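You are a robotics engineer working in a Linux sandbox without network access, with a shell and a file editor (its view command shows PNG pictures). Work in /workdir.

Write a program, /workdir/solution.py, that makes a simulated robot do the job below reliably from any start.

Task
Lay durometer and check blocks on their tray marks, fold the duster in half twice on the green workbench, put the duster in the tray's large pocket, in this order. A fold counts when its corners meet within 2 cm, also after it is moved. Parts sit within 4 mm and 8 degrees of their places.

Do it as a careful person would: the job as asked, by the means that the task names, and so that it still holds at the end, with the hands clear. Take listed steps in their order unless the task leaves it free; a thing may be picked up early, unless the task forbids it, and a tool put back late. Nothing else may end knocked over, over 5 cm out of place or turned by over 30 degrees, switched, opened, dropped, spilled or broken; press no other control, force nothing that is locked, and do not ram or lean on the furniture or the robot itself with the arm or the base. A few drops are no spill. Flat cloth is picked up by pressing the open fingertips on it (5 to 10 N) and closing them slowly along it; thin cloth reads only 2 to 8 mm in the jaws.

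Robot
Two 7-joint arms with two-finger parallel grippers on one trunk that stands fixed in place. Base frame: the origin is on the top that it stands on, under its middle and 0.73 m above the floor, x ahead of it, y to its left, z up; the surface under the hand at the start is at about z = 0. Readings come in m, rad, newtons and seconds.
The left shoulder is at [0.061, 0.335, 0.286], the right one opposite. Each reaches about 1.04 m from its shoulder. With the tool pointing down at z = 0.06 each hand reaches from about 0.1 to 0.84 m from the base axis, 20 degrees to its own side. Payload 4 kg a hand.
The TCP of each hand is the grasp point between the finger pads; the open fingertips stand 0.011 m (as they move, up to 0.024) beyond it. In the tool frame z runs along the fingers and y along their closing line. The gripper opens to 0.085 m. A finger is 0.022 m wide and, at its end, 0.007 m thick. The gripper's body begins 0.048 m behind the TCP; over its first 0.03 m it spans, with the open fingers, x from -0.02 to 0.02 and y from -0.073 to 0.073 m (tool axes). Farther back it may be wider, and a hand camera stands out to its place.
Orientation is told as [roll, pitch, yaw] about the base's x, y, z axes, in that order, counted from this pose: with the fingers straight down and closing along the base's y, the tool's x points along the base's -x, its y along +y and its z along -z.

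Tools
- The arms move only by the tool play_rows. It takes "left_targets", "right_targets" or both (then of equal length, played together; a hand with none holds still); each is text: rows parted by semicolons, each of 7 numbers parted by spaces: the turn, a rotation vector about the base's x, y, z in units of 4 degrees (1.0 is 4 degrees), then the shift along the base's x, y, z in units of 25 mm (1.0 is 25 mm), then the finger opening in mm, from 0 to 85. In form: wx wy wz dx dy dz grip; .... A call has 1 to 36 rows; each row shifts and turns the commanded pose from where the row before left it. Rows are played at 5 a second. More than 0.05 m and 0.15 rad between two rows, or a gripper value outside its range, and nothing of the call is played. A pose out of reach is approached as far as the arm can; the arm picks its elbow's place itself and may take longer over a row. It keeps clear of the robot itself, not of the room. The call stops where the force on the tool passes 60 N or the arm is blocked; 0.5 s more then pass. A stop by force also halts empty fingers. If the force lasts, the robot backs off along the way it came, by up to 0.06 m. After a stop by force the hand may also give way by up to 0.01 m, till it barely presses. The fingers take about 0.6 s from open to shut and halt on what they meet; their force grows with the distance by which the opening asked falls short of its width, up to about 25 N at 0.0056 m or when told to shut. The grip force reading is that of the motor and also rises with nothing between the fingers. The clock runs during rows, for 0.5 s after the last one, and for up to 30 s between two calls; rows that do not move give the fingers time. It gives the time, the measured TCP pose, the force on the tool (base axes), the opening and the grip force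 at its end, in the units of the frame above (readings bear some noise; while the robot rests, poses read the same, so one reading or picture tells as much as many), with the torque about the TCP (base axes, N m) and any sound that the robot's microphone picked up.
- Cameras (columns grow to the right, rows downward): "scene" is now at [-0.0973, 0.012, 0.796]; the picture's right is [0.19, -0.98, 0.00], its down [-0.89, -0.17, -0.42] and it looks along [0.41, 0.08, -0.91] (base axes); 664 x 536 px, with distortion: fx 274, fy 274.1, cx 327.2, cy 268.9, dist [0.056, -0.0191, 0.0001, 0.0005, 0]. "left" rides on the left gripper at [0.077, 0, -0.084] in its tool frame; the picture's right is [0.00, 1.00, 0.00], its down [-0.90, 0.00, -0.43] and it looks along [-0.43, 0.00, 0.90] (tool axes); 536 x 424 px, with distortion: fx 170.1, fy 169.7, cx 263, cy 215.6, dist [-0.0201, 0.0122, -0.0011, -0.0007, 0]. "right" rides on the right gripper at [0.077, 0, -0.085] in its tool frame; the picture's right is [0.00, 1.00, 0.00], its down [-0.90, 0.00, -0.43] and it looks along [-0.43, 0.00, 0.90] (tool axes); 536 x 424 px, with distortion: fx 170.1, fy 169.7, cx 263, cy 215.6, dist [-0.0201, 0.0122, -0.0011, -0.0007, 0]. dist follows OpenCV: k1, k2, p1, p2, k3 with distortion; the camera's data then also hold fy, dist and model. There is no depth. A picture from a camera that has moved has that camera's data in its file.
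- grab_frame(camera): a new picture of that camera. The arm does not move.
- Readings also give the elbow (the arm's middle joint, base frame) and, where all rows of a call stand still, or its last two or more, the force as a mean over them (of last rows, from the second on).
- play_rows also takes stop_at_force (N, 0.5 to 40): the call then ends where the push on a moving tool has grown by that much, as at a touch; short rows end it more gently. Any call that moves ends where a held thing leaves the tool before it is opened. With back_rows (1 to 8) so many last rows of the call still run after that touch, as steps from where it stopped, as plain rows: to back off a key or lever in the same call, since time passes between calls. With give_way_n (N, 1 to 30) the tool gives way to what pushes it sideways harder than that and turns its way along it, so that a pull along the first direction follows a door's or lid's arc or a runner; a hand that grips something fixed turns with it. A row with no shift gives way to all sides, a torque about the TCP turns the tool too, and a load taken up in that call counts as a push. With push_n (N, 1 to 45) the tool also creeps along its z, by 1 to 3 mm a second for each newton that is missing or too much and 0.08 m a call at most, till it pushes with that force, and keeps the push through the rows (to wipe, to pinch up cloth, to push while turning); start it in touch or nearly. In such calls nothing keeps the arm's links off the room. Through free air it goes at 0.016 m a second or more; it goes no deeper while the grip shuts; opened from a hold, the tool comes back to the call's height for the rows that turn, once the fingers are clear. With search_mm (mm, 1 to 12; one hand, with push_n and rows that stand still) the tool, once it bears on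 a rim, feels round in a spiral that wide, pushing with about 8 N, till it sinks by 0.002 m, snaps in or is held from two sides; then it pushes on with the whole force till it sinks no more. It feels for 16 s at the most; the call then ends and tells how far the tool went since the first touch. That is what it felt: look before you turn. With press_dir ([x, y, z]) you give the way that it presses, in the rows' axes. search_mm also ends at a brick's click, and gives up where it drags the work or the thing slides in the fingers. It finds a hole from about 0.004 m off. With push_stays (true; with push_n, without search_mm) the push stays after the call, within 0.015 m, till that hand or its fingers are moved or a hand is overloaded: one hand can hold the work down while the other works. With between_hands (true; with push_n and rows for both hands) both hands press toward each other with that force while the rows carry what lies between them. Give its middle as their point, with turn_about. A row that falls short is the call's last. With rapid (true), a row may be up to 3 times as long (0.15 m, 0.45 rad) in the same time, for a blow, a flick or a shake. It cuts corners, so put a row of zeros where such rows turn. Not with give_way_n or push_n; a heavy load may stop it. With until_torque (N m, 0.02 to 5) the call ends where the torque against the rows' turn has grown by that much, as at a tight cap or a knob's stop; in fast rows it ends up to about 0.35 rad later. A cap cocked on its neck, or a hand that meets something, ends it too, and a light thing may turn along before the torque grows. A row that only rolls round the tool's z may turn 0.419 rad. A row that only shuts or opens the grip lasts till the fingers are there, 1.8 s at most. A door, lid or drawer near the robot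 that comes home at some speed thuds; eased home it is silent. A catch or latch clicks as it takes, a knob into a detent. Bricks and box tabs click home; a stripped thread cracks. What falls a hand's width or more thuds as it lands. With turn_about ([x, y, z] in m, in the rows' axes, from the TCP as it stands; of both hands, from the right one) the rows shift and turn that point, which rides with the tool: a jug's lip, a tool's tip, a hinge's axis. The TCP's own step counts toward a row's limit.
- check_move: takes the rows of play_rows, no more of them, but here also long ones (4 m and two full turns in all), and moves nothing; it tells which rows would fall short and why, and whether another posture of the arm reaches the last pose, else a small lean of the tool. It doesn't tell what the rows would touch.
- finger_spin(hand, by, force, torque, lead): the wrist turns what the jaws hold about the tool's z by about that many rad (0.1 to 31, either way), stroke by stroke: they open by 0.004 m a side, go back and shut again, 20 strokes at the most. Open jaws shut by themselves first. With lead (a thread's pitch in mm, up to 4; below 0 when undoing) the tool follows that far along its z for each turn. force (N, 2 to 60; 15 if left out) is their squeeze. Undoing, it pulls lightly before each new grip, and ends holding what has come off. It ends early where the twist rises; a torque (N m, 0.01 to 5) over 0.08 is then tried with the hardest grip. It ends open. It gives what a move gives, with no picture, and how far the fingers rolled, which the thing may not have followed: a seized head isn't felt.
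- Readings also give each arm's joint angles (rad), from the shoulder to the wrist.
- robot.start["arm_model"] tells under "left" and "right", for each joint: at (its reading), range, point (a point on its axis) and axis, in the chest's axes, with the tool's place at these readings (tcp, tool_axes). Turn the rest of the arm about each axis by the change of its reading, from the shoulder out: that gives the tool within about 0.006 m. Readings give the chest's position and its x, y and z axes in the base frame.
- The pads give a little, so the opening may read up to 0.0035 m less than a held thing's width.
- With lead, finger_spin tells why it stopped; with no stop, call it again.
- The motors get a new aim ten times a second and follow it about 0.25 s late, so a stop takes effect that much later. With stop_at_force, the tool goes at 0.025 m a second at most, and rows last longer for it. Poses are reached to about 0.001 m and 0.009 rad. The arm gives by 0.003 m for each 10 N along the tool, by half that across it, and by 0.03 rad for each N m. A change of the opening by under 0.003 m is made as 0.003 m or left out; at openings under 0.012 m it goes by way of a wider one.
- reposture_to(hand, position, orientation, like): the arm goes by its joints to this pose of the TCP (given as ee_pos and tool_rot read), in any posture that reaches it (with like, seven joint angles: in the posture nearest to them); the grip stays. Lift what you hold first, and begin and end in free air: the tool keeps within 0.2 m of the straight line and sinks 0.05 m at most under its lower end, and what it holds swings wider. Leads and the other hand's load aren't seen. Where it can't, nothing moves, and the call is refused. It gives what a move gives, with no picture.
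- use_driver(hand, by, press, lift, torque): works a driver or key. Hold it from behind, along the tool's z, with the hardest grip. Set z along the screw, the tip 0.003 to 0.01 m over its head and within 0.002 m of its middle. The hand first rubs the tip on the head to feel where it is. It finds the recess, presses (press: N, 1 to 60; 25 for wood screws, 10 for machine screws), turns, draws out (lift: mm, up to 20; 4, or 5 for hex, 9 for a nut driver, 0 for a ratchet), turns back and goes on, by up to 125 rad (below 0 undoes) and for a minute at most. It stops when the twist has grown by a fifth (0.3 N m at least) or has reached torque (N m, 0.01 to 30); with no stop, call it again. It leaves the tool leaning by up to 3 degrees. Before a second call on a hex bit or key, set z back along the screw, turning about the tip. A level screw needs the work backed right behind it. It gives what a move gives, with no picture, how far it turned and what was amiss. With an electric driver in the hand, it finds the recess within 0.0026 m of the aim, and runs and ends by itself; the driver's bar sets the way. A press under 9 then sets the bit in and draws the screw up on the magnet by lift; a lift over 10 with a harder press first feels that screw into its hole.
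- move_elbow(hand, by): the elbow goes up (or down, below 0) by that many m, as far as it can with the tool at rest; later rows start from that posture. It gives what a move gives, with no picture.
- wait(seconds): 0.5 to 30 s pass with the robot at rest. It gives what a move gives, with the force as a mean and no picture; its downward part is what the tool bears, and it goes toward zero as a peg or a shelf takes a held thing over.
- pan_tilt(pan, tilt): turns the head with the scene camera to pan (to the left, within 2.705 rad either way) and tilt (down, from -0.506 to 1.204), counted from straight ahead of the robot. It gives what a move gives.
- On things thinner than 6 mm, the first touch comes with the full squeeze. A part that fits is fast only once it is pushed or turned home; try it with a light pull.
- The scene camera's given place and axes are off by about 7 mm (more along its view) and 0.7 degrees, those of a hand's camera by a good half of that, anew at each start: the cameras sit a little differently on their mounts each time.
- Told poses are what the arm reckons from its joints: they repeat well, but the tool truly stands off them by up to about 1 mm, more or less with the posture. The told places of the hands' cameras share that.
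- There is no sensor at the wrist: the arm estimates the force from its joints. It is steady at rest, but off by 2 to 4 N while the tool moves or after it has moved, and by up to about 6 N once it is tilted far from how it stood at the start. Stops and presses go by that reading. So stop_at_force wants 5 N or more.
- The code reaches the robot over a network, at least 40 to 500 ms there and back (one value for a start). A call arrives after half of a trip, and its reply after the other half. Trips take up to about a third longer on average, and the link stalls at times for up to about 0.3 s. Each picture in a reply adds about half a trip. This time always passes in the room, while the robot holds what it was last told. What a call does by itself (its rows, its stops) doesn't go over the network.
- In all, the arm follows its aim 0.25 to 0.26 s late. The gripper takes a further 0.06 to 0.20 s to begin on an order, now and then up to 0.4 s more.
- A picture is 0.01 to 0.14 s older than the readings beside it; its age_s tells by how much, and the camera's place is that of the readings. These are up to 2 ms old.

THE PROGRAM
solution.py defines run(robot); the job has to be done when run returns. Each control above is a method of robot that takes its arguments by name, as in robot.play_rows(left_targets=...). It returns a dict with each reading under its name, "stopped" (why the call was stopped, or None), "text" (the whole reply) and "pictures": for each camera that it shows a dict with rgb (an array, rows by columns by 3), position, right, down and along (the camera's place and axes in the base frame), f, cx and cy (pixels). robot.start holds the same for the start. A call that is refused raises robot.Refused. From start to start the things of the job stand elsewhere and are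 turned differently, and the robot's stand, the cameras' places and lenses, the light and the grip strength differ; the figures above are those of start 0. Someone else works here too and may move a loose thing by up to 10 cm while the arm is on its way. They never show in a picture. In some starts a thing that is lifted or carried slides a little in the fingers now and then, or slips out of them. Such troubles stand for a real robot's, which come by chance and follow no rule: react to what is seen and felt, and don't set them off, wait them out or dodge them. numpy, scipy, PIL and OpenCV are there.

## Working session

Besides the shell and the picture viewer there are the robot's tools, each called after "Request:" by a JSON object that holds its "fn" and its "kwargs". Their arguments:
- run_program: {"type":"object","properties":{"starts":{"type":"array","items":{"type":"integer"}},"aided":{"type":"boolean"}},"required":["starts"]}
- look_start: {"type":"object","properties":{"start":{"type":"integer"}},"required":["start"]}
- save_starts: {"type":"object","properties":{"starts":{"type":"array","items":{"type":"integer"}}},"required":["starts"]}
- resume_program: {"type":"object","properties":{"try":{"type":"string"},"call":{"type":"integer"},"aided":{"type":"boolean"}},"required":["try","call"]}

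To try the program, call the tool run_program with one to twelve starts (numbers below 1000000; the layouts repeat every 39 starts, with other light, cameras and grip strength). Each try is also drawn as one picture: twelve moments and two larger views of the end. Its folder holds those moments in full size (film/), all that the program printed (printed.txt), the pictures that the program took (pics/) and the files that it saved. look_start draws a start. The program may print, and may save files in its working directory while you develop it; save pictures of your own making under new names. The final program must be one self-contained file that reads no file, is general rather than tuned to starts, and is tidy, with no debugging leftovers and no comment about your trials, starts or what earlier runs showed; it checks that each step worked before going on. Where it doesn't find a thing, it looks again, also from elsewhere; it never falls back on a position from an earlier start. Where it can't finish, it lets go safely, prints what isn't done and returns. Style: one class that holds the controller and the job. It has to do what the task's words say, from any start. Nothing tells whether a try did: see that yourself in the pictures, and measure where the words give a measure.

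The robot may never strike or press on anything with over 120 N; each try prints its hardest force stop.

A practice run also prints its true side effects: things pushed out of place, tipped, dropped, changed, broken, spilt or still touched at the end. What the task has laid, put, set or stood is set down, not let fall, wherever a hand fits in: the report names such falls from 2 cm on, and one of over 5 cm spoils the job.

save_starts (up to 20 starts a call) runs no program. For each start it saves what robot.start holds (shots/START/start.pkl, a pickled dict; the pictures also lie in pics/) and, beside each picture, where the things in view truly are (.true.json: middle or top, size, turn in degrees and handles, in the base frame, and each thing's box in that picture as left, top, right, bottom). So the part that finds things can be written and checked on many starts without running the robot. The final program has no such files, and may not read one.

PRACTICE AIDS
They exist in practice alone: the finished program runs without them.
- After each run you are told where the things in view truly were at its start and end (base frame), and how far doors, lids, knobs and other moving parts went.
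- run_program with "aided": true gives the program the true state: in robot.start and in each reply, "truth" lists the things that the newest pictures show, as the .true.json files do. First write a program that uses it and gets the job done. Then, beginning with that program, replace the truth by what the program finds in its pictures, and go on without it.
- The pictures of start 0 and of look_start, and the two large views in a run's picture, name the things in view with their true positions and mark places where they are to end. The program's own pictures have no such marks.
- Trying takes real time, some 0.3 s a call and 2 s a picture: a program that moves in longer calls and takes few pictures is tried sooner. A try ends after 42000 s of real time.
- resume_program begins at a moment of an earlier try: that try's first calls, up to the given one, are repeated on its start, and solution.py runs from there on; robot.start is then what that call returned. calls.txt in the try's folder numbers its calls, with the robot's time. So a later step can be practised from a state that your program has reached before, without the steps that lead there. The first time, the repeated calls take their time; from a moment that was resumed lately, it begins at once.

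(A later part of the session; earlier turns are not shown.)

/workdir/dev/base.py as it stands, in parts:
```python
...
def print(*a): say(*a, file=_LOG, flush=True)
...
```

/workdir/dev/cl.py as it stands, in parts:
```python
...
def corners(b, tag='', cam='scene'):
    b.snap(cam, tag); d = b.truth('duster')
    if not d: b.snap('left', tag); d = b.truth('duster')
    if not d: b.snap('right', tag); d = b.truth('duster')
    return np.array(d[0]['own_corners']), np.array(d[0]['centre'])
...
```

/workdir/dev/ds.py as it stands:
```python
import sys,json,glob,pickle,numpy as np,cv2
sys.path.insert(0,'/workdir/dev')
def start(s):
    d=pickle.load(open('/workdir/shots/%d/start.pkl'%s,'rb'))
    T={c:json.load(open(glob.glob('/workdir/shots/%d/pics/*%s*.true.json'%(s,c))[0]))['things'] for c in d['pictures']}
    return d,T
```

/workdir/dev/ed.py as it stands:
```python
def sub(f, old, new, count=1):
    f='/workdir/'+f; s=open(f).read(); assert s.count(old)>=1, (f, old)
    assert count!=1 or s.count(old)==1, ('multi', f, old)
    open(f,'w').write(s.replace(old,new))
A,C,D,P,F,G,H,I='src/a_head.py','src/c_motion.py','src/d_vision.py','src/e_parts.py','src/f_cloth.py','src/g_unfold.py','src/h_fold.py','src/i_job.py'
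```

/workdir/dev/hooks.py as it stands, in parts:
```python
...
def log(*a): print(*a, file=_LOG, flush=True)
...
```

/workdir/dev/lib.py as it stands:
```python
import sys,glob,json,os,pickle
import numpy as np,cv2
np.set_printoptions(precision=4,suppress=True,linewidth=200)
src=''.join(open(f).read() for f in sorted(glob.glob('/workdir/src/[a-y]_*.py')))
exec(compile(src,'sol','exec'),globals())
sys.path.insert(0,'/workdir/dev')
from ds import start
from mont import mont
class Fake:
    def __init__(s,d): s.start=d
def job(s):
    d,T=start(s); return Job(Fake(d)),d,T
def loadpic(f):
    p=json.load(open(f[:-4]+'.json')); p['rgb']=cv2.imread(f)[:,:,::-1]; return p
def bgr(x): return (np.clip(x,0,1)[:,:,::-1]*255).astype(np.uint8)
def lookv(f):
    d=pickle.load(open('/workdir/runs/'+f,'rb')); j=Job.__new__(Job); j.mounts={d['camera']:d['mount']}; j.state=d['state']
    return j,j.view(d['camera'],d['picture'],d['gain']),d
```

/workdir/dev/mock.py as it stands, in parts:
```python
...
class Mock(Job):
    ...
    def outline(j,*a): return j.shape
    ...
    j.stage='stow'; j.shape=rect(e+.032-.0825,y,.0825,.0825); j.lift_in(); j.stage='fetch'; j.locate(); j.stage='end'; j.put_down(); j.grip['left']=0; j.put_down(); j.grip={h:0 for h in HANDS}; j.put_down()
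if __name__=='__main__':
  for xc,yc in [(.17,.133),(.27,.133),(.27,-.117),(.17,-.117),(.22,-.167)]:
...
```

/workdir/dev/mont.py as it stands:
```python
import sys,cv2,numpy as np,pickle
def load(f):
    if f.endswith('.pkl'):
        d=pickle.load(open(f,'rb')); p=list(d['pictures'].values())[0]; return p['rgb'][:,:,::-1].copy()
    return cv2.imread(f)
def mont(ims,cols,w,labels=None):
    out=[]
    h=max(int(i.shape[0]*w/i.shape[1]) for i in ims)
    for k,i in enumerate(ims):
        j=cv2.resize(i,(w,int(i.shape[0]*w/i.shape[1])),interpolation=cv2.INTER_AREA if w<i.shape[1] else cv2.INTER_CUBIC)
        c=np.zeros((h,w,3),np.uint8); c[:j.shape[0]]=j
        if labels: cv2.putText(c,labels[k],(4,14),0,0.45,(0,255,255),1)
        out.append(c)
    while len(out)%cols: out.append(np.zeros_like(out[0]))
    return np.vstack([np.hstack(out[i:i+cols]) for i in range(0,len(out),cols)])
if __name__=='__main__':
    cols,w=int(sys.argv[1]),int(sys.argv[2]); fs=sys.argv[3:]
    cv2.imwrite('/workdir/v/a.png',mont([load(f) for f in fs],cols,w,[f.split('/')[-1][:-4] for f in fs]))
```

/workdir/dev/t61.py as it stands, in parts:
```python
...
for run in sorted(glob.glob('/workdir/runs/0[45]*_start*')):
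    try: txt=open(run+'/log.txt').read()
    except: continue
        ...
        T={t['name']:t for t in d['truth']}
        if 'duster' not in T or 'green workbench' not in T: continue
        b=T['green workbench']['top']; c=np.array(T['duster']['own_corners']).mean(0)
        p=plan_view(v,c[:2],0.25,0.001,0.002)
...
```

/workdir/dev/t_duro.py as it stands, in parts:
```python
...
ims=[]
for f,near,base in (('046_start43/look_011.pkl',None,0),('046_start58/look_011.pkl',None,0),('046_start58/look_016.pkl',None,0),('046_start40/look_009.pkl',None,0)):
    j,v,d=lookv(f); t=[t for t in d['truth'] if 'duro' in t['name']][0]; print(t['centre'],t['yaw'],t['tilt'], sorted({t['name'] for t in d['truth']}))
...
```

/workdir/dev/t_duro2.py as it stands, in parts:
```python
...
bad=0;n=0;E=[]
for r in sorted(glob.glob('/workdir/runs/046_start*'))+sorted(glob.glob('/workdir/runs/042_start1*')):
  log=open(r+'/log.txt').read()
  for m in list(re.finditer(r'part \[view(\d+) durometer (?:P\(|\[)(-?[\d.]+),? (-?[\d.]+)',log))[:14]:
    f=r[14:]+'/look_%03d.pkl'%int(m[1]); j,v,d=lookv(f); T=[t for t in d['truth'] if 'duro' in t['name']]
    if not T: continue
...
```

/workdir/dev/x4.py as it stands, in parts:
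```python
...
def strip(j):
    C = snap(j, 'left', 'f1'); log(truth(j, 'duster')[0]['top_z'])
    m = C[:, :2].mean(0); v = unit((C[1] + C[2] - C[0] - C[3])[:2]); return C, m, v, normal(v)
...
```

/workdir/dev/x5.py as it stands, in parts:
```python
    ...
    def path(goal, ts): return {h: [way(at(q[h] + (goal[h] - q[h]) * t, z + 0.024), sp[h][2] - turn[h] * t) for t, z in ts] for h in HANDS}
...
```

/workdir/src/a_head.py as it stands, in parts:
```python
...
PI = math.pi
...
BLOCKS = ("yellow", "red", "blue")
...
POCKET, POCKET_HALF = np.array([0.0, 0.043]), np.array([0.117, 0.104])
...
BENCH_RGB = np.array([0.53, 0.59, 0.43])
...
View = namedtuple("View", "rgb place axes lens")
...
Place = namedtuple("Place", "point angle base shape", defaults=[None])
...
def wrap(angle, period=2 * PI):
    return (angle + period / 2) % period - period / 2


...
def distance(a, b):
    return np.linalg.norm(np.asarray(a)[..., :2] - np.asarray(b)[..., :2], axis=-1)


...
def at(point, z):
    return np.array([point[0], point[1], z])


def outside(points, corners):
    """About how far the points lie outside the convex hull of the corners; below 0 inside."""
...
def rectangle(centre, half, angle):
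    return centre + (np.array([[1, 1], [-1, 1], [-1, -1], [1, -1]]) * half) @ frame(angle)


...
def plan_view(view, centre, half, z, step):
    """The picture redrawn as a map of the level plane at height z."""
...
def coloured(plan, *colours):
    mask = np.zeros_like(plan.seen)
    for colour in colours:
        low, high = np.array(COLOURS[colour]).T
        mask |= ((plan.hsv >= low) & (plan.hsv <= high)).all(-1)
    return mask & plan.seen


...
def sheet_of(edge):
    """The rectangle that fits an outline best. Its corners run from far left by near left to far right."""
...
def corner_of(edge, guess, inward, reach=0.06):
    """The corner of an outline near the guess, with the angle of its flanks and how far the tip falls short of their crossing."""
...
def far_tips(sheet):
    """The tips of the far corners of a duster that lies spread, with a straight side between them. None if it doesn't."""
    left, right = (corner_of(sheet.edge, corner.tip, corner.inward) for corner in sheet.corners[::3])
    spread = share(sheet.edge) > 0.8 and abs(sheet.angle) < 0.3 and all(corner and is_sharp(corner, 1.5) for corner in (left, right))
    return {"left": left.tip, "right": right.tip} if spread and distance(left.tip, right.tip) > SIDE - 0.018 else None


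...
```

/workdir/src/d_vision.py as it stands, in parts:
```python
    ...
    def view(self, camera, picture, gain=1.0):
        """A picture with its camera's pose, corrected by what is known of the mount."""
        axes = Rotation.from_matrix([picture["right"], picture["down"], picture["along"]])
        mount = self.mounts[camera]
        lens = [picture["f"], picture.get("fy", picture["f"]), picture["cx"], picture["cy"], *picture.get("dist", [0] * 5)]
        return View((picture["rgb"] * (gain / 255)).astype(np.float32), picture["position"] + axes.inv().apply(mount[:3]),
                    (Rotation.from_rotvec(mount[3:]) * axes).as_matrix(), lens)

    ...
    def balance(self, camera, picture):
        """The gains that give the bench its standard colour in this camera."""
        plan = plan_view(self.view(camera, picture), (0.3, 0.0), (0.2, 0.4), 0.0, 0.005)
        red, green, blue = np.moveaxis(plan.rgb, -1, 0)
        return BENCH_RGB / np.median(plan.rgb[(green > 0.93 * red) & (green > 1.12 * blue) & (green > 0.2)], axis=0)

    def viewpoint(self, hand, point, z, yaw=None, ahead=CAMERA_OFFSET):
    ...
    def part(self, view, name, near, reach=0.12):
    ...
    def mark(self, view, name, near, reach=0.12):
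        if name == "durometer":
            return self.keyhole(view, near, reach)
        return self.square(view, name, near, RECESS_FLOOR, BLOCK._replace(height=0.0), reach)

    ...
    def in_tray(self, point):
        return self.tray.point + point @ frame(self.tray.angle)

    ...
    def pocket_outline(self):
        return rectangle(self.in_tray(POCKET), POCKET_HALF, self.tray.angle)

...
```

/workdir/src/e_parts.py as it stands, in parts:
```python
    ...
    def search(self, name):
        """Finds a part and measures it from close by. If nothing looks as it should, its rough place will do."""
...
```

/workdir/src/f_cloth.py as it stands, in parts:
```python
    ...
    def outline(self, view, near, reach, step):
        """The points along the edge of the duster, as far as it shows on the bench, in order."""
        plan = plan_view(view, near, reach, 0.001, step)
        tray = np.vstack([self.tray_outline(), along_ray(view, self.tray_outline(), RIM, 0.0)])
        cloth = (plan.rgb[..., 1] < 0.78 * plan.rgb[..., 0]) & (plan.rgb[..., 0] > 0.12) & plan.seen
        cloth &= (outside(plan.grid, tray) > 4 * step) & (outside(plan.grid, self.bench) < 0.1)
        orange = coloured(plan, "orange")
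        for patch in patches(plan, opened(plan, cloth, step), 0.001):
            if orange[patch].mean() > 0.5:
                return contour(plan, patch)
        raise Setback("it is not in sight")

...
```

```bash
cd /workdir/dev; cat > t64.py <<'E'
from lib import *
S=sorted(int(os.path.basename(p)) for p in glob.glob('/workdir/shots/*')); print(len(S))
L={c:[] for c in ('left','right','scene')}
for s in S:
    d,T=start(s)
    for c in L: L[c].append((round(float(d['pictures'][c]['rgb'].mean())),s))
for c in L: L[c].sort(); print(c,L[c][:4],L[c][len(S)//2],L[c][-8:])
for s in (43,86,81):
    print(s,[(d['camera'][0],round(float(d['picture']['rgb'].mean()))) for d in (pickle.load(open(f,'rb')) for f in sorted(glob.glob('/workdir/runs/052_start%d/look*.pkl'%s))[:70:3])])
E
python3 t64.py
```

```text
39
left [(70, 33), (88, 3), (92, 5), (98, 12)] (107, 34) [(114, 29), (116, 14), (117, 23), (119, 35), (121, 13), (126, 2), (127, 1), (131, 6)]
right [(72, 14), (85, 3), (86, 38), (90, 27)] (100, 16) [(112, 4), (114, 0), (114, 2), (115, 31), (118, 37), (120, 32), (121, 22), (121, 23)]
scene [(101, 19), (102, 9), (103, 27), (106, 25)] (116, 28) [(125, 37), (127, 33), (128, 4), (129, 13), (130, 14), (131, 1), (131, 34), (150, 20)]
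43 [('l', 156), ('l', 165), ('s', 121), ('r', 125), ('l', 164), ('r', 125), ('r', 111), ('l', 160), ('l', 158), ('s', 120), ('r', 114), ('r', 126), ('r', 122), ('r', 112), ('l', 166), ('l', 157), ('l', 173), ('l', 166), ('l', 173), ('s', 120), ('l', 158), ('l', 155), ('r', 113), ('r', 127)]
86 [('l', 109), ('l', 109), ('s', 110), ('l', 110), ('l', 116), ('l', 118), ('s', 110), ('r', 153), ('r', 144), ('s', 111), ('l', 110), ('l', 109), ('l', 110), ('l', 113), ('l', 101), ('l', 104), ('s', 109), ('s', 109), ('r', 149), ('l', 103), ('r', 154), ('l', 104), ('r', 142), ('l', 101)]
81 [('l', 102), ('l', 104), ('s', 113), ('r', 99), ('l', 100), ('r', 95), ('r', 91), ('l', 107), ('s', 113), ('l', 93), ('s', 112), ('l', 97), ('l', 98), ('l', 98), ('s', 113), ('r', 97), ('l', 98), ('r', 98), ('l', 94), ('r', 96), ('l', 96), ('l', 112), ('r', 90)]
```

```bash
cd /workdir/dev; cat > t63.py <<'E'
from lib import *
import re,collections,random
def exposed(j,d,target):
    raw=d['picture']['rgb'].astype(np.float32); k=1
    for _ in range(4): k*=target/np.clip(raw*k,0,255).mean()
    gain=BENCH_RGB/np.minimum(BENCH_RGB/d['gain']*k,1.0)
    return j.view(d['camera'],dict(d['picture'],rgb=np.clip(raw*k,0,255).round()),gain)
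if __name__=='__main__':
  rows=[]
  for run in sorted(glob.glob('/workdir/runs/052_start*')+glob.glob('/workdir/runs/046_start*')):
    if run.endswith('046_start43'): continue
    for l in open(run+'/log.txt'):
        m=re.match(r'\d+ (part|mark) \[view(\d+) (\w+) .*\] -> P\(([-\d.]+) ([-\d.]+) a([-\d.]+) z(\d+)\)',l)
        if m and (len(sys.argv)<3 or m[3]==sys.argv[2]): rows.append((run[14:]+'/look_%03d.pkl'%int(m[2]),m[1],m[3],np.array([float(m[4]),float(m[5])])/1000,math.radians(float(m[6])),int(m[7])/1000))
  random.seed(1); random.shuffle(rows); rows=rows[:int(sys.argv[1])]
  st=collections.defaultdict(lambda:[0,0,0]); bad=[]
  for f,kind,name,p,a,z in rows:
    j,v,d=lookv(f)
    for target in (None,150,170):
        w=v if target is None else exposed(j,d,target)
        r=j.part(w,name,Place(p,a,z),0.03) if kind=='part' else j.mark(w,name,p,0.03)
        s=st[kind,name,str(target)]; s[0]+=1
        if r is None: s[1]+=1; bad.append((f,kind,name,target))
        elif distance(r.point,p)>0.0015 or abs(wrap(r.angle-a))>0.06: s[2]+=1; bad.append((f,kind,name,target,'off',(1000*(r.point-p)).round(1).tolist(),round(math.degrees(wrap(r.angle-a)))))
  for k in sorted(st): print(k,st[k])
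  for b in bad: print(b[0].replace('start','').replace('look_','')[:-4],*b[1:],end='; ')
E
time python3 t63.py 300
```

```text
('mark', 'blue', '150') [8, 0, 0]
('mark', 'blue', '170') [8, 0, 0]
('mark', 'blue', 'None') [8, 0, 0]
('mark', 'durometer', '150') [12, 0, 0]
('mark', 'durometer', '170') [12, 0, 0]
('mark', 'durometer', 'None') [12, 0, 0]
('mark', 'red', '150') [13, 0, 0]
('mark', 'red', '170') [13, 1, 0]
('mark', 'red', 'None') [13, 0, 0]
('mark', 'yellow', '150') [13, 0, 0]
('mark', 'yellow', '170') [13, 0, 0]
('mark', 'yellow', 'None') [13, 0, 0]
('part', 'blue', '150') [51, 0, 1]
('part', 'blue', '170') [51, 0, 0]
('part', 'blue', 'None') [51, 0, 0]
('part', 'durometer', '150') [60, 0, 0]
('part', 'durometer', '170') [60, 2, 0]
('part', 'durometer', 'None') [60, 0, 0]
('part', 'red', '150') [50, 0, 0]
('part', 'red', '170') [50, 3, 0]
('part', 'red', 'None') [50, 0, 0]
('part', 'yellow', '150') [93, 0, 1]
('part', 'yellow', '170') [93, 0, 1]
('part', 'yellow', 'None') [93, 0, 2]
046_36/035 part red 170; 052_81/039 part red 170; 046_48/036 part yellow None off [1.1, 9.0] 0; 046_48/036 part yellow 150 off [1.1, 9.0] 0; 046_48/036 part yellow 170 off [1.1, 8.7] 0; 046_48/037 part yellow None off [-0.2, 8.3] 0; 046_56/008 part durometer 170; 052_81/029 mark red 170; 052_81/064 part blue 150 off [0.0, 5.6] 0; 046_11/008 part durometer 170; 052_81/030 part red 170; 
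real	0m54.410s
user	0m52.911s
sys	0m1.424s
```

```bash
cd /workdir/dev; cat > t65.py <<'E'
from t63 import *
ims=[];lab=[]
for f,name,t in (('046_start36/look_035.pkl','red',170),('052_start81/look_039.pkl','red',170),('052_start81/look_030.pkl','red',170),('046_start48/look_036.pkl','yellow',None),('052_start81/look_064.pkl','blue',150),('046_start56/look_008.pkl','durometer',170)):
    j,v,d=lookv(f); n=int(f[-7:-4]); l=[l for l in open('/workdir/runs/'+f.split('/')[0]+'/log.txt') if ' part [view%d %s'%(n,name) in l][0]; print(l.strip()[:150])
    m=re.search(r'-> P\(([-\d.]+) ([-\d.]+) a([-\d.]+) z(\d+)',l); p=np.array([float(m[1]),float(m[2])])/1000; z=int(m[4])/1000
    w=v if t is None else exposed(j,d,t); pl=plan_view(w,p,0.06,z+0.02,0.0004)
    print(pl.hsv[150-25,150-25],pl.hsv[175,175], j.part(w,name,Place(p,0,z),0.03))
    im=bgr(pl.rgb/pl.rgb.max()); ims.append(im); lab.append(f[:14]); im=im.copy(); im[coloured(pl,name if name in BLOCKS else 'teal')]=(255,0,255); ims.append(im); lab.append('')
cv2.imwrite('/workdir/v/a.png',mont(ims,6,250,lab))
E
python3 t65.py
```

```text
177 part [view35 red P(424.9 -67.1 a0.0 z0)] -> P(429.6 -77.3 a-171.4 z0) err [-0.4 -0.3] yaw -0.4 z 0.01 tilt 0
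[19.317   0.6465  0.53  ] [16.8778  0.658   0.53  ] None
251 part [view39 red P(517.0 203.7 a90.0 z11)] -> P(517.0 203.6 a90.0 z11) err [ 0.  -0.4] yaw 0.0 z 0.021 tilt 0
[21.2627  0.6652  0.53  ] [22.0503  0.6227  0.53  ] None
193 part [view30 red P(517.0 203.7 a90.0 z11)] -> P(517.2 203.5 a90.0 z11) err [ 0.2 -0.5] yaw -0.0 z 0.021 tilt 0
[21.2688  0.6683  0.53  ] [24.4813  0.6155  0.53  ] None
170 part [view36 yellow P(426.2 404.8 a0.0 z17)] -> P(416.5 374.2 a-90.2 z17) err [-1.5 -2.8] yaw 179.8 z 0.028 tilt 36
[47.8116  0.8121  0.7409] [51.1094  0.7831  0.7137] Place(point=array([0.4176, 0.3832]), angle=np.float64(1.569173093585364), base=0.017, shape=Shape(length=0.02, width=0.03, height=0.03, grip_along=0.0, grip_height=0.0095, radius=0.022, tipping=0.87))
456 part [view64 blue P(516.5 241.0 a0.0 z11)] -> P(517.0 241.4 a90.0 z11) err [-0.   0.4] yaw 0.0 z 0.021 tilt 0
[214.7694   0.5123   0.4439] [213.8468   0.478    0.468 ] Place(point=array([0.517, 0.247]), angle=np.float64(-0.0013127245442372537), base=0.011, shape=Shape(length=0.03, width=0.03, height=0.02, grip_along=0.0, grip_height=0.0095, radius=0.022, tipping=1.25))
19 part [view8 durometer P(497.3 -239.7 a0.0 z0)] -> P(466.4 -250.4 a47.7 z0) err [3.4 0.6] yaw 0.7 z 0.012 tilt 0
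[178.8322   0.0339   0.5989] [153.6372   0.3093   0.3574] None
```

View /workdir/v/a.png

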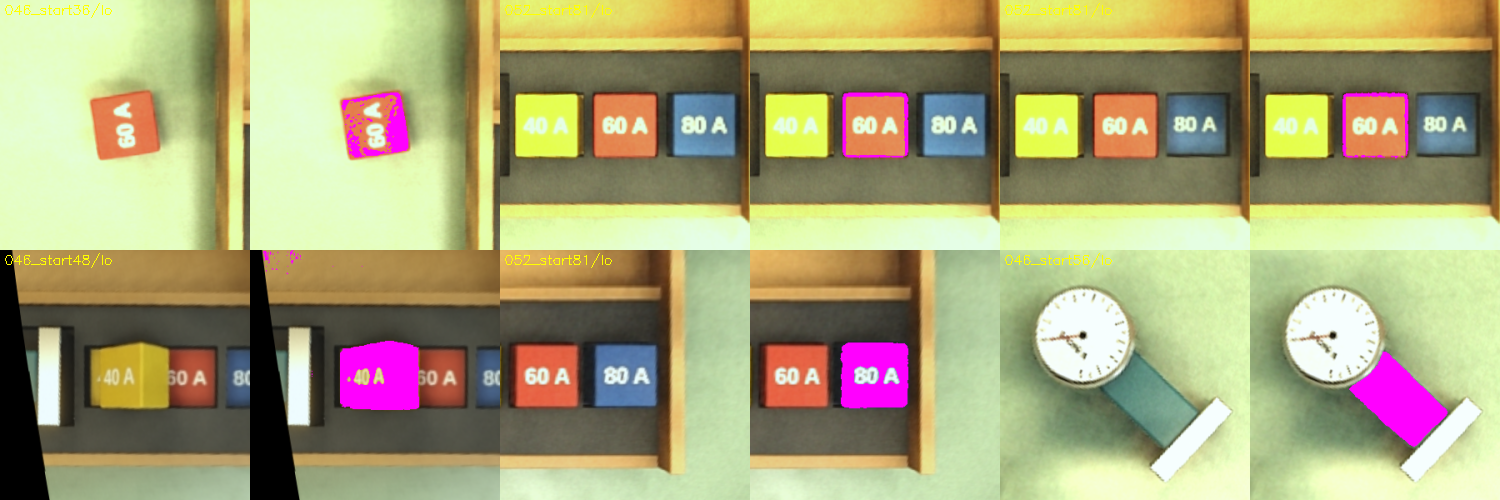

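```bash
cd /workdir/dev; python3 - <<'E'
from ed import *
sub(D,'''        """A picture with its camera's pose, corrected by what is known of the mount."""
''','''        """A picture with its camera's pose, corrected by what is known of the mount. An overexposed red is more than it reads."""
        rgb = picture["rgb"] * (gain / 255)
        rgb[(picture["rgb"][..., 0] > 251) & (picture["rgb"][..., 1] < 205), 0] *= 1.18
''')
sub(D,'return View((picture["rgb"] * (gain / 255)).astype(np.float32), ','return View(rgb.astype(np.float32), ')
sub(F,'''        cloth = (plan.rgb[..., 1] < 0.78 * plan.rgb[..., 0]) & (plan.rgb[..., 0] > 0.12) & plan.seen
''','''        red, green, blue = np.moveaxis(plan.rgb, -1, 0)
        cloth = ((green < 0.78 * red) & (red > 0.12) | (blue < 0.6 * green) & (red > 0.5)) & plan.seen
''')
sub(F,'orange = coloured(plan, "orange")\n','orange = coloured(plan, "orange", "yellow")\n')
E
python3 t63.py 300 | tail -26 | awk '{printf "%s | ", $0}'; echo
cat > t66.py <<'E'
from t63 import *
fs=[]
for run in sorted(glob.glob('/workdir/runs/0[3-5]*_start*')):
    try: L=open(run+'/log.txt').read().splitlines()
    except: continue
    for l in L:
        m=re.match(r'\d+ outline_in_tray \[view(\d+)\] -> (E|None)',l)
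        if m: fs.append((run[14:]+'/look_%03d.pkl'%int(m[1]),m[2]))
print([f for f in fs if f[1]=='E'],len(fs))
E
python3 t66.py
```

```text
('mark', 'blue', '150') [8, 0, 0] | ('mark', 'blue', '170') [8, 0, 0] | ('mark', 'blue', 'None') [8, 0, 0] | ('mark', 'durometer', '150') [12, 0, 0] | ('mark', 'durometer', '170') [12, 0, 0] | ('mark', 'durometer', 'None') [12, 0, 0] | ('mark', 'red', '150') [13, 0, 0] | ('mark', 'red', '170') [13, 0, 0] | ('mark', 'red', 'None') [13, 0, 0] | ('mark', 'yellow', '150') [13, 0, 0] | ('mark', 'yellow', '170') [13, 0, 0] | ('mark', 'yellow', 'None') [13, 0, 0] | ('part', 'blue', '150') [51, 0, 1] | ('part', 'blue', '170') [51, 0, 0] | ('part', 'blue', 'None') [51, 0, 0] | ('part', 'durometer', '150') [60, 0, 0] | ('part', 'durometer', '170') [60, 2, 0] | ('part', 'durometer', 'None') [60, 0, 0] | ('part', 'red', '150') [50, 0, 0] | ('part', 'red', '170') [50, 0, 0] | ('part', 'red', 'None') [50, 0, 0] | ('part', 'yellow', '150') [93, 0, 1] | ('part', 'yellow', '170') [93, 0, 2] | ('part', 'yellow', 'None') [93, 0, 2] | 046_48/036 part yellow None off [1.1, 9.0] 0; 046_48/036 part yellow 150 off [1.1, 9.0] 0; 046_48/036 part yellow 170 off [1.1, 8.7] 0; 046_48/037 part yellow None off [-0.2, 8.3] 0; 046_56/008 part durometer 170; 046_40/056 part yellow 170 off [1.5, -0.6] 1; 052_81/064 part blue 150 off [0.0, 5.6] 0; 046_11/008 part durometer 170;  | 
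[('046_start36/look_079.pkl', 'E'), ('046_start39/look_076.pkl', 'E'), ('046_start48/look_094.pkl', 'E'), ('046_start56/look_077.pkl', 'E'), ('046_start57/look_074.pkl', 'E'), ('050_start2/look_039.pkl', 'E'), ('051_start2/look_035.pkl', 'E'), ('052_start81/look_069.pkl', 'E')] 37
```

```bash
cd /workdir/dev; cat > t67.py <<'E'
from t63 import *
fs=[]
for run in sorted(glob.glob('/workdir/runs/0[3-5]*_start*')):
    try: L=open(run+'/log.txt').read().splitlines()
    except: continue
    for l in L:
        m=re.match(r'\d+ outline_in_tray \[view(\d+)\] -> (E|None)',l)
        if m: fs.append((run[14:]+'/look_%03d.pkl'%int(m[1]),m[2]))
fs=[f for f in fs if f[1]=='E']+[f for f in fs if f[1]!='E'][::4]
ims=[];lab=[]
for f,kind in fs:
    j,v,d=lookv(f); T={t['name']:t for t in d['truth']}
    if 'wooden kit tray' not in T: continue
    j.tray=Place(np.array(T['wooden kit tray']['centre'][:2]),PI/2,0.0); out=[]
    for t in (None,70,150,170):
        w=v if t is None else exposed(j,d,t)
        plan=plan_view(w,j.in_tray(POCKET),0.2,0.015,0.0015)
        red,green,blue=np.moveaxis(cv2.blur(plan.rgb,(3,3)),-1,0)
        pale=blue/(red+0.01); ins=outside(plan.grid,j.pocket_outline())<-0.004
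        q=np.percentile(pale[ins],[10,25,50,75,90]); out.append(q.round(2).tolist())
        if kind=='E' and t in (None,170): ims.append(cv2.cvtColor((np.clip(pale*1.6,0,1)*255).astype(np.uint8),cv2.COLOR_GRAY2BGR)); lab.append(f[:12]+str(t))
    print(f[:12],kind,d['camera'],out[0],out[2],out[3])
cv2.imwrite('/workdir/v/a.png',mont(ims,8,200,lab))
E
python3 t67.py
```

```text
046_start36/ E left [0.19, 0.2, 0.21, 0.39, 0.44] [0.17, 0.18, 0.19, 0.38, 0.42] [0.19, 0.21, 0.22, 0.38, 0.49]
046_start39/ E left [0.21, 0.22, 0.22, 0.42, 0.48] [0.19, 0.2, 0.21, 0.41, 0.46] [0.22, 0.23, 0.24, 0.42, 0.53]
046_start48/ E left [0.21, 0.22, 0.22, 0.4, 0.45] [0.19, 0.19, 0.2, 0.4, 0.45] [0.2, 0.22, 0.23, 0.4, 0.45]
046_start56/ E left [0.21, 0.22, 0.23, 0.41, 0.44] [0.19, 0.2, 0.21, 0.41, 0.44] [0.21, 0.22, 0.24, 0.4, 0.44]
046_start57/ E left [0.19, 0.2, 0.21, 0.4, 0.43] [0.18, 0.19, 0.2, 0.39, 0.43] [0.2, 0.22, 0.24, 0.39, 0.46]
050_start2/l E left [0.22, 0.23, 0.25, 0.42, 0.46] [0.19, 0.2, 0.23, 0.42, 0.46] [0.21, 0.23, 0.26, 0.41, 0.46]
051_start2/l E left [0.22, 0.23, 0.24, 0.42, 0.47] [0.19, 0.2, 0.21, 0.42, 0.46] [0.21, 0.23, 0.24, 0.41, 0.45]
052_start81/ E left [0.19, 0.2, 0.23, 0.38, 0.41] [0.18, 0.19, 0.22, 0.37, 0.4] [0.2, 0.21, 0.23, 0.33, 0.38]
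046_start11/ None scene [0.43, 0.47, 0.51, 0.54, 0.55] [0.43, 0.47, 0.51, 0.53, 0.55] [0.42, 0.45, 0.49, 0.56, 0.61]
046_start46/ None scene [0.45, 0.49, 0.52, 0.53, 0.55] [0.45, 0.48, 0.51, 0.53, 0.55] [0.42, 0.46, 0.52, 0.59, 0.65]
046_start57/ None scene [0.43, 0.48, 0.5, 0.51, 0.53] [0.43, 0.48, 0.5, 0.51, 0.52] [0.41, 0.45, 0.5, 0.54, 0.59]
048_start3/l None scene [0.48, 0.49, 0.51, 0.53, 0.54] [0.47, 0.48, 0.5, 0.52, 0.53] [0.44, 0.47, 0.5, 0.57, 0.6]
052_start114 None scene [0.45, 0.47, 0.49, 0.51, 0.52] [0.45, 0.46, 0.48, 0.5, 0.51] [0.41, 0.43, 0.46, 0.52, 0.58]
052_start58/ None scene [0.41, 0.45, 0.49, 0.53, 0.54] [0.41, 0.44, 0.48, 0.52, 0.54] [0.4, 0.43, 0.47, 0.56, 0.61]
052_start81/ None scene [0.44, 0.46, 0.48, 0.5, 0.51] [0.43, 0.44, 0.46, 0.48, 0.5] [0.41, 0.43, 0.46, 0.55, 0.59]
052_start86/ None scene [0.41, 0.45, 0.48, 0.51, 0.53] [0.41, 0.45, 0.48, 0.5, 0.52] [0.4, 0.42, 0.45, 0.49, 0.58]
```

View /workdir/v/a.png

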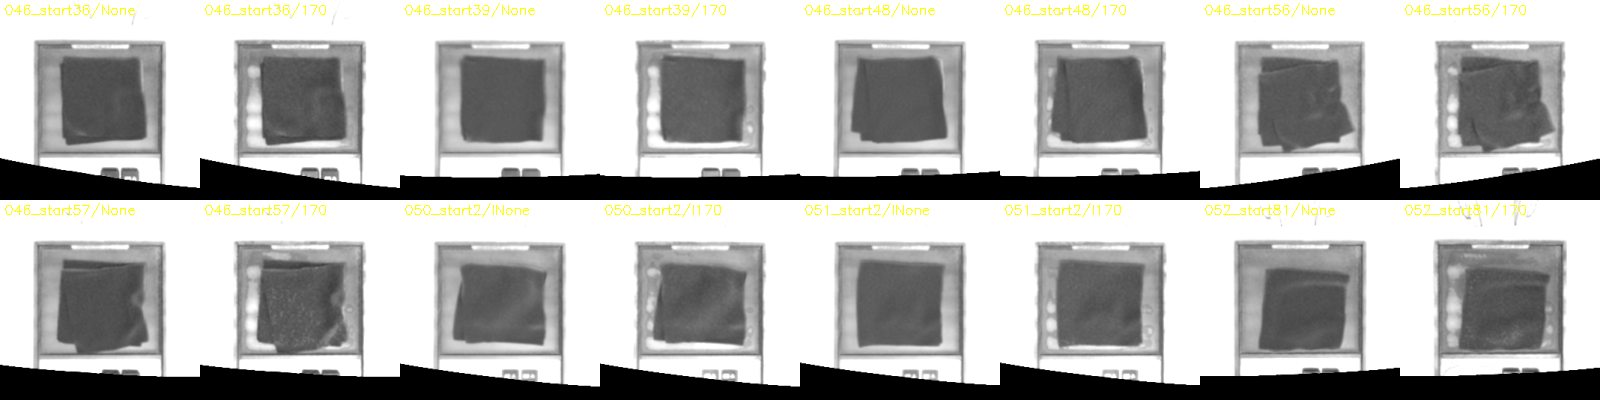

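```bash
cd /workdir/dev; cat > t68.py <<'E'
from lib import *
import re
rows=[]
for run in sorted(glob.glob('/workdir/runs/04[2-9]_start*')+glob.glob('/workdir/runs/05*_start*')):
    try: L=open(run+'/log.txt').read().splitlines()
    except: continue
    for l in L:
        m=re.match(r'\d+ sheet .*-> S\(\((-?\d+) (-?\d+)\).* E([\d.]+)\) view(\d+)',l)
        if not m or float(m[3])<0.8: continue
        f=run[14:]+'/look_%03d.pkl'%int(m[4]); j,v,d=lookv(f); T={t['name']:t for t in d['truth']}
        if 'duster' not in T: continue
        b=T['green workbench']['top']; j.tray=Place(np.array([b[0]+.14,b[1]+.262]),PI/2,0.0); j.bench=rectangle(np.array(b[:2]),np.array([.35,.7]),0)
        s=sheet_of(j.outline(v,np.array([int(m[1]),int(m[2])])/1000,0.32,0.0015))
        cs=[corner_of(s.edge,c.tip,c.inward) for c in s.corners[::3]]
        if not all(cs): continue
        C=np.array(T['duster']['own_corners']); tr=[C[distance(C,c.tip).argmin()] for c in cs]
        ideal=[c.tip for c in s.corners[::3]]
        rows.append((far_tips(s) is not None,f,s,cs,tr,max(np.linalg.norm(t-at(i,0.001)) for t,i in zip(tr,ideal))))
rows.sort(key=lambda r:r[-1])
for ok,f,s,cs,tr,e in rows:
    if e<0.045: print('%s %s err%2.0f span%.0f w%.0f ang%3.0f'%('Y' if ok else '-',f.replace('start','').replace('look_','')[:-4].ljust(11),1000*e,1000*distance(cs[0].tip,cs[1].tip),2000*s.half[1],math.degrees(s.angle)),' '.join('a%3.0f b%2.0f B%2.0f d%2.0f z%2.0f |'%(math.degrees(c.angle),1000*c.blunt,1000*k.blunt,1000*distance(c.tip,t),1000*t[2]) for c,t,k in zip(cs,tr,s.corners[::3])))
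print(len(rows)); pickle.dump([(r[0],r[1],r[-1]) for r in rows],open('rows68.pkl','wb'))
E
python3 t68.py
```

```text
Y 045_21/009  err 2 span328 w330 ang -1 a 95 b 2 B 2 d 3 z 1 | a 90 b 2 B 1 d 3 z 2 |
Y 046_46/064  err 3 span329 w330 ang  4 a 91 b 3 B 2 d 4 z 1 | a101 b 3 B 5 d 2 z 2 |
Y 045_6/015   err 4 span326 w331 ang  1 a 90 b 4 B 5 d 3 z 1 | a 88 b 3 B 1 d 2 z 1 |
Y 052_58/075  err 4 span324 w332 ang  3 a 93 b 4 B 6 d 5 z 1 | a 93 b 3 B 5 d 5 z 1 |
Y 052_58/055  err 4 span314 w320 ang  1 a 97 b 6 B 7 d 3 z 1 | a 94 b 4 B 4 d 4 z 2 |
Y 046_57/059  err 4 span323 w328 ang -2 a 92 b 2 B 6 d 9 z 1 | a 90 b 6 B 4 d 5 z 1 |
Y 046_54/050  err 4 span323 w328 ang -2 a 94 b 1 B 4 d 4 z 1 | a 95 b 3 B 3 d 4 z 1 |
Y 052_81/052  err 5 span331 w330 ang  0 a 88 b 3 B 2 d 2 z 1 | a 92 b 2 B 1 d 3 z 5 |
Y 045_6/016   err 5 span322 w328 ang -5 a 89 b 5 B 4 d 3 z 1 | a 87 b 3 B 3 d 2 z 1 |
Y 045_5/009   err 5 span325 w328 ang  5 a 92 b 3 B 2 d 2 z 4 | a 92 b 1 B 1 d 3 z 5 |
Y 052_58/096  err 5 span325 w330 ang  5 a 93 b 5 B 5 d 4 z 1 | a 95 b 1 B 3 d 5 z 1 |
Y 045_8/015   err 5 span332 w335 ang  2 a 92 b 5 B 4 d 3 z 1 | a 89 b 1 B 1 d 3 z 6 |
Y 045_6/017   err 5 span328 w330 ang -4 a 91 b 4 B 6 d 3 z 1 | a 86 b 3 B 2 d 1 z 1 |
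Y 046_54/065  err 5 span328 w331 ang  2 a 92 b 2 B 6 d 3 z 1 | a 88 b 5 B 1 d 2 z 2 |
Y 046_36/063  err 6 span325 w330 ang-10 a 88 b 2 B 1 d 4 z 1 | a 93 b 3 B 4 d 1 z 4 |
Y 046_57/053  err 6 span329 w329 ang  5 a 90 b 2 B 3 d 9 z 1 | a 89 b 6 B 2 d 7 z 1 |
Y 045_2/025   err 6 span322 w325 ang -2 a 94 b 3 B 4 d 6 z 1 | a 94 b 3 B 6 d 1 z 4 |
Y 046_54/060  err 6 span324 w327 ang -4 a 98 b 2 B 7 d 6 z 1 | a 94 b 4 B 4 d 3 z 5 |
Y 046_46/070  err 6 span319 w329 ang  4 a 91 b 9 B 7 d 5 z 1 | a 90 b 7 B 8 d 4 z 1 |
Y 045_14/012  err 7 span324 w324 ang -3 a 86 b 4 B 0 d 4 z 1 | a 98 b 1 B 8 d 3 z 1 |
Y 045_5/011   err 7 span331 w326 ang  5 a 90 b 3 B 1 d 2 z 3 | a 91 b 1 B 4 d 2 z 5 |
Y 052_40/107  err 7 span324 w331 ang -2 a 92 b 1 B 3 d 2 z 1 | a 90 b 6 B 6 d 1 z 1 |
Y 046_57/060  err 7 span324 w329 ang -2 a 92 b 2 B 2 d 9 z 1 | a 91 b 5 B 6 d 6 z 1 |
Y 048_3/014   err 7 span327 w330 ang -7 a 94 b 3 B 4 d 3 z 6 | a 93 b 1 B 1 d 2 z 1 |
Y 046_54/067  err 7 span321 w326 ang -2 a 88 b 4 B 1 d 4 z 1 | a 86 b 8 B 7 d 1 z 1 |
Y 052_40/127  err 7 span326 w331 ang -1 a 89 b 1 B 2 d 1 z 7 | a 93 b 4 B 5 d 2 z 5 |
Y 046_46/076  err 7 span323 w330 ang -2 a 93 b 2 B 1 d 4 z 1 | a100 b 5 B 9 d 4 z 1 |
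Y 045_8/021   err 7 span324 w331 ang -4 a 83 b 9 B 3 d 3 z 1 | a 93 b 5 B 6 d 1 z 1 |
Y 049_2/009   err 7 span328 w329 ang  6 a 89 b 2 B 8 d 2 z 3 | a 90 b 2 B 1 d 2 z 1 |
Y 048_2/008   err 7 span328 w329 ang  6 a 91 b 2 B 8 d 2 z 3 | a 90 b 3 B 1 d 2 z 1 |
- 045_12/023  err 8 span325 w332 ang  1 a 96 b 5 B10 d 4 z 1 | a118 b10 B 7 d 5 z 3 |
Y 045_36/012  err 8 span322 w324 ang -0 a 94 b 2 B10 d15 z 1 | a 90 b 2 B 1 d 9 z 1 |
Y 046_56/055  err 8 span330 w328 ang -1 a 90 b 2 B 2 d 3 z 1 | a 94 b 2 B 6 d 1 z 4 |
Y 045_8/014   err 8 span326 w327 ang  1 a 92 b 5 B 8 d 3 z 1 | a 85 b 1 B 4 d 5 z 7 |
Y 046_56/054  err 8 span333 w326 ang -2 a 90 b 2 B 2 d 3 z 1 | a 93 b 2 B 5 d 0 z 4 |
Y 045_14/017  err 8 span322 w324 ang -7 a 89 b 5 B 2 d 2 z 3 | a 87 b 1 B 0 d 2 z 9 |
Y 046_54/055  err 9 span321 w331 ang -0 a 95 b 3 B 7 d 5 z 1 | a 95 b 5 B 8 d 1 z 1 |
Y 045_2/026   err 9 span318 w328 ang -2 a 94 b 3 B 3 d 6 z 1 | a 95 b 4 B 9 d 1 z 4 |
Y 045_14/010  err 9 span322 w326 ang  1 a 93 b 1 B11 d 3 z 1 | a 95 b 3 B 2 d 3 z 1 |
Y 045_14/018  err 9 span326 w329 ang -7 a 90 b 4 B 5 d 1 z 3 | a 86 b 2 B 2 d 2 z 9 |
Y 046_54/061  err 9 span324 w330 ang -5 a 95 b 3 B 2 d 6 z 1 | a 96 b 4 B 6 d 4 z 5 |
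Y 046_36/059  err 9 span326 w334 ang -3 a 91 b 2 B 2 d 5 z 2 | a 91 b 9 B11 d 1 z 1 |
Y 046_46/075  err 9 span322 w326 ang -3 a 93 b 3 B 2 d 4 z 1 | a103 b 5 B10 d 3 z 1 |
Y 046_54/072  err10 span316 w328 ang -8 a 97 b 6 B13 d 6 z 1 | a 86 b 6 B 2 d 5 z 9 |
Y 046_39/058  err10 span331 w329 ang -3 a 90 b 2 B 2 d 3 z 1 | a 96 b 2 B 7 d 3 z 6 |
Y 046_48/079  err10 span318 w327 ang  6 a 81 b 8 B 1 d 8 z 1 | a 96 b 3 B10 d 4 z 1 |
Y 045_36/013  err11 span324 w327 ang -0 a 93 b 1 B 4 d14 z 1 | a 88 b 2 B 3 d10 z 1 |
Y 046_36/058  err11 span325 w326 ang -3 a 89 b 4 B 9 d 5 z 2 | a 92 b 9 B 6 d 1 z 1 |
Y 046_54/056  err11 span316 w327 ang -1 a 95 b 1 B 2 d 6 z 1 | a 98 b 3 B10 d 1 z 1 |
Y 046_36/065  err11 span323 w329 ang -4 a 89 b 1 B 1 d 4 z 1 | a 95 b 3 B11 d 1 z 4 |
Y 046_48/080  err12 span321 w333 ang  6 a 81 b 8 B 2 d 7 z 1 | a 95 b 4 B 9 d 4 z 1 |
Y 046_39/057  err12 span331 w328 ang -4 a 90 b 2 B 2 d 2 z 1 | a 96 b 1 B 6 d 4 z 6 |
Y 046_54/073  err12 span320 w330 ang -9 a 99 b 5 B15 d 4 z 1 | a 86 b 6 B 2 d 5 z 9 |
Y 045_3/028   err12 span326 w322 ang -5 a 88 b 1 B 1 d 4 z 2 | a 95 b 2 B 6 d 3 z 9 |
- 052_114/064 err12 span308 w325 ang 11 a104 b 1 B16 d18 z 1 | a 93 b 6 B 2 d 4 z 1 |
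Y 046_11/068  err13 span317 w313 ang  1 a 83 b 9 B 7 d 6 z 1 | a 82 b 7 B 0 d 2 z 1 |
Y 045_3/029   err14 span322 w324 ang -5 a 89 b 1 B 2 d 3 z 2 | a 99 b 3 B11 d 1 z 7 |
Y 046_36/064  err14 span320 w328 ang -7 a 89 b 1 B 1 d 4 z 1 | a 95 b 4 B11 d 2 z 4 |
Y 045_8/020   err14 span313 w329 ang -5 a 94 b 5 B14 d 2 z 1 | a 87 b 5 B 0 d 1 z 1 |
- 045_21/011  err15 span288 w294 ang  0 a 92 b 1 B 2 d16 z 1 | a 89 b 2 B 5 d 2 z 2 |
- 045_21/016  err15 span286 w294 ang  0 a 91 b 2 B 2 d16 z 1 | a 88 b 3 B 4 d 3 z 2 |
Y 045_3/024   err16 span323 w323 ang  6 a 92 b 1 B 1 d 2 z 1 | a 94 b 2 B12 d 2 z 6 |
Y 046_48/075  err16 span323 w327 ang  4 a 92 b 4 B11 d 7 z 1 | a 97 b 3 B 5 d 5 z13 |
Y 045_11/031  err16 span320 w325 ang  3 a101 b 5 B19 d 4 z 2 | a 85 b 2 B 2 d 6 z15 |
Y 052_86/061  err17 span320 w326 ang -3 a 95 b 4 B 9 d 4 z 1 | a 88 b 3 B 1 d 6 z17 |
- 052_58/048  err17 span294 w277 ang -2 a 84 b 4 B 5 d34 z 2 | a 90 b 6 B 4 d 4 z 1 |
Y 046_48/074  err17 span327 w329 ang  0 a 92 b 3 B 4 d 7 z 1 | a 96 b 3 B 6 d 7 z13 |
Y 052_86/087  err19 span314 w330 ang -2 a 99 b 3 B 9 d 5 z 1 | a 94 b 6 B 9 d 6 z12 |
Y 046_11/066  err19 span317 w319 ang  3 a 92 b 8 B21 d 5 z 1 | a 83 b 8 B 2 d 3 z 1 |
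Y 046_11/069  err19 span317 w324 ang  1 a 86 b 8 B 4 d 7 z 1 | a 82 b 7 B 2 d 3 z 1 |
Y 052_40/147  err21 span327 w330 ang -8 a 91 b 1 B 1 d 3 z10 | a 97 b 5 B13 d 7 z11 |
- 045_8/019   err21 span320 w330 ang -7 a 93 b 5 B 5 d 2 z 1 | a109 b 6 B20 d 0 z 1 |
Y 048_8/008   err24 span333 w330 ang -5 a 92 b 3 B 5 d 4 z 1 | a100 b 9 B 4 d13 z19 |
Y 045_8/009   err28 span334 w332 ang -3 a 90 b 1 B 1 d 2 z 1 | a 98 b 6 B 5 d13 z23 |
- 045_12/014  err29 span312 w312 ang  2 a 91 b 2 B 1 d 3 z 1 | a 89 b11 B12 d 8 z21 |
Y 046_56/049  err31 span322 w322 ang 11 a 95 b 6 B13 d 9 z24 | a 95 b 5 B10 d 2 z 1 |
Y 045_8/010   err31 span332 w326 ang -3 a 89 b 2 B 3 d 2 z 1 | a 98 b 6 B10 d12 z23 |
- 045_13/031  err31 span318 w327 ang -1 a 88 b15 B17 d12 z14 | a 85 b 6 B 1 d 5 z 4 |
Y 052_86/092  err33 span322 w329 ang  0 a 89 b 5 B 5 d 2 z-31 | a 89 b 5 B 2 d15 z-25 |
Y 045_12/013  err35 span315 w308 ang -1 a 92 b 1 B 5 d 5 z 1 | a 94 b 9 B 9 d11 z25 |
Y 052_114/069 err35 span315 w329 ang -1 a 92 b 8 B10 d 2 z 1 | a104 b 8 B15 d10 z27 |
Y 045_2/019   err36 span320 w328 ang -2 a102 b10 B23 d11 z21 | a 89 b 4 B 3 d 2 z 1 |
- 052_58/051  err44 span267 w285 ang  5 a 98 b 5 B11 d32 z 1 | a 93 b 5 B 6 d 6 z 1 |
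87
```

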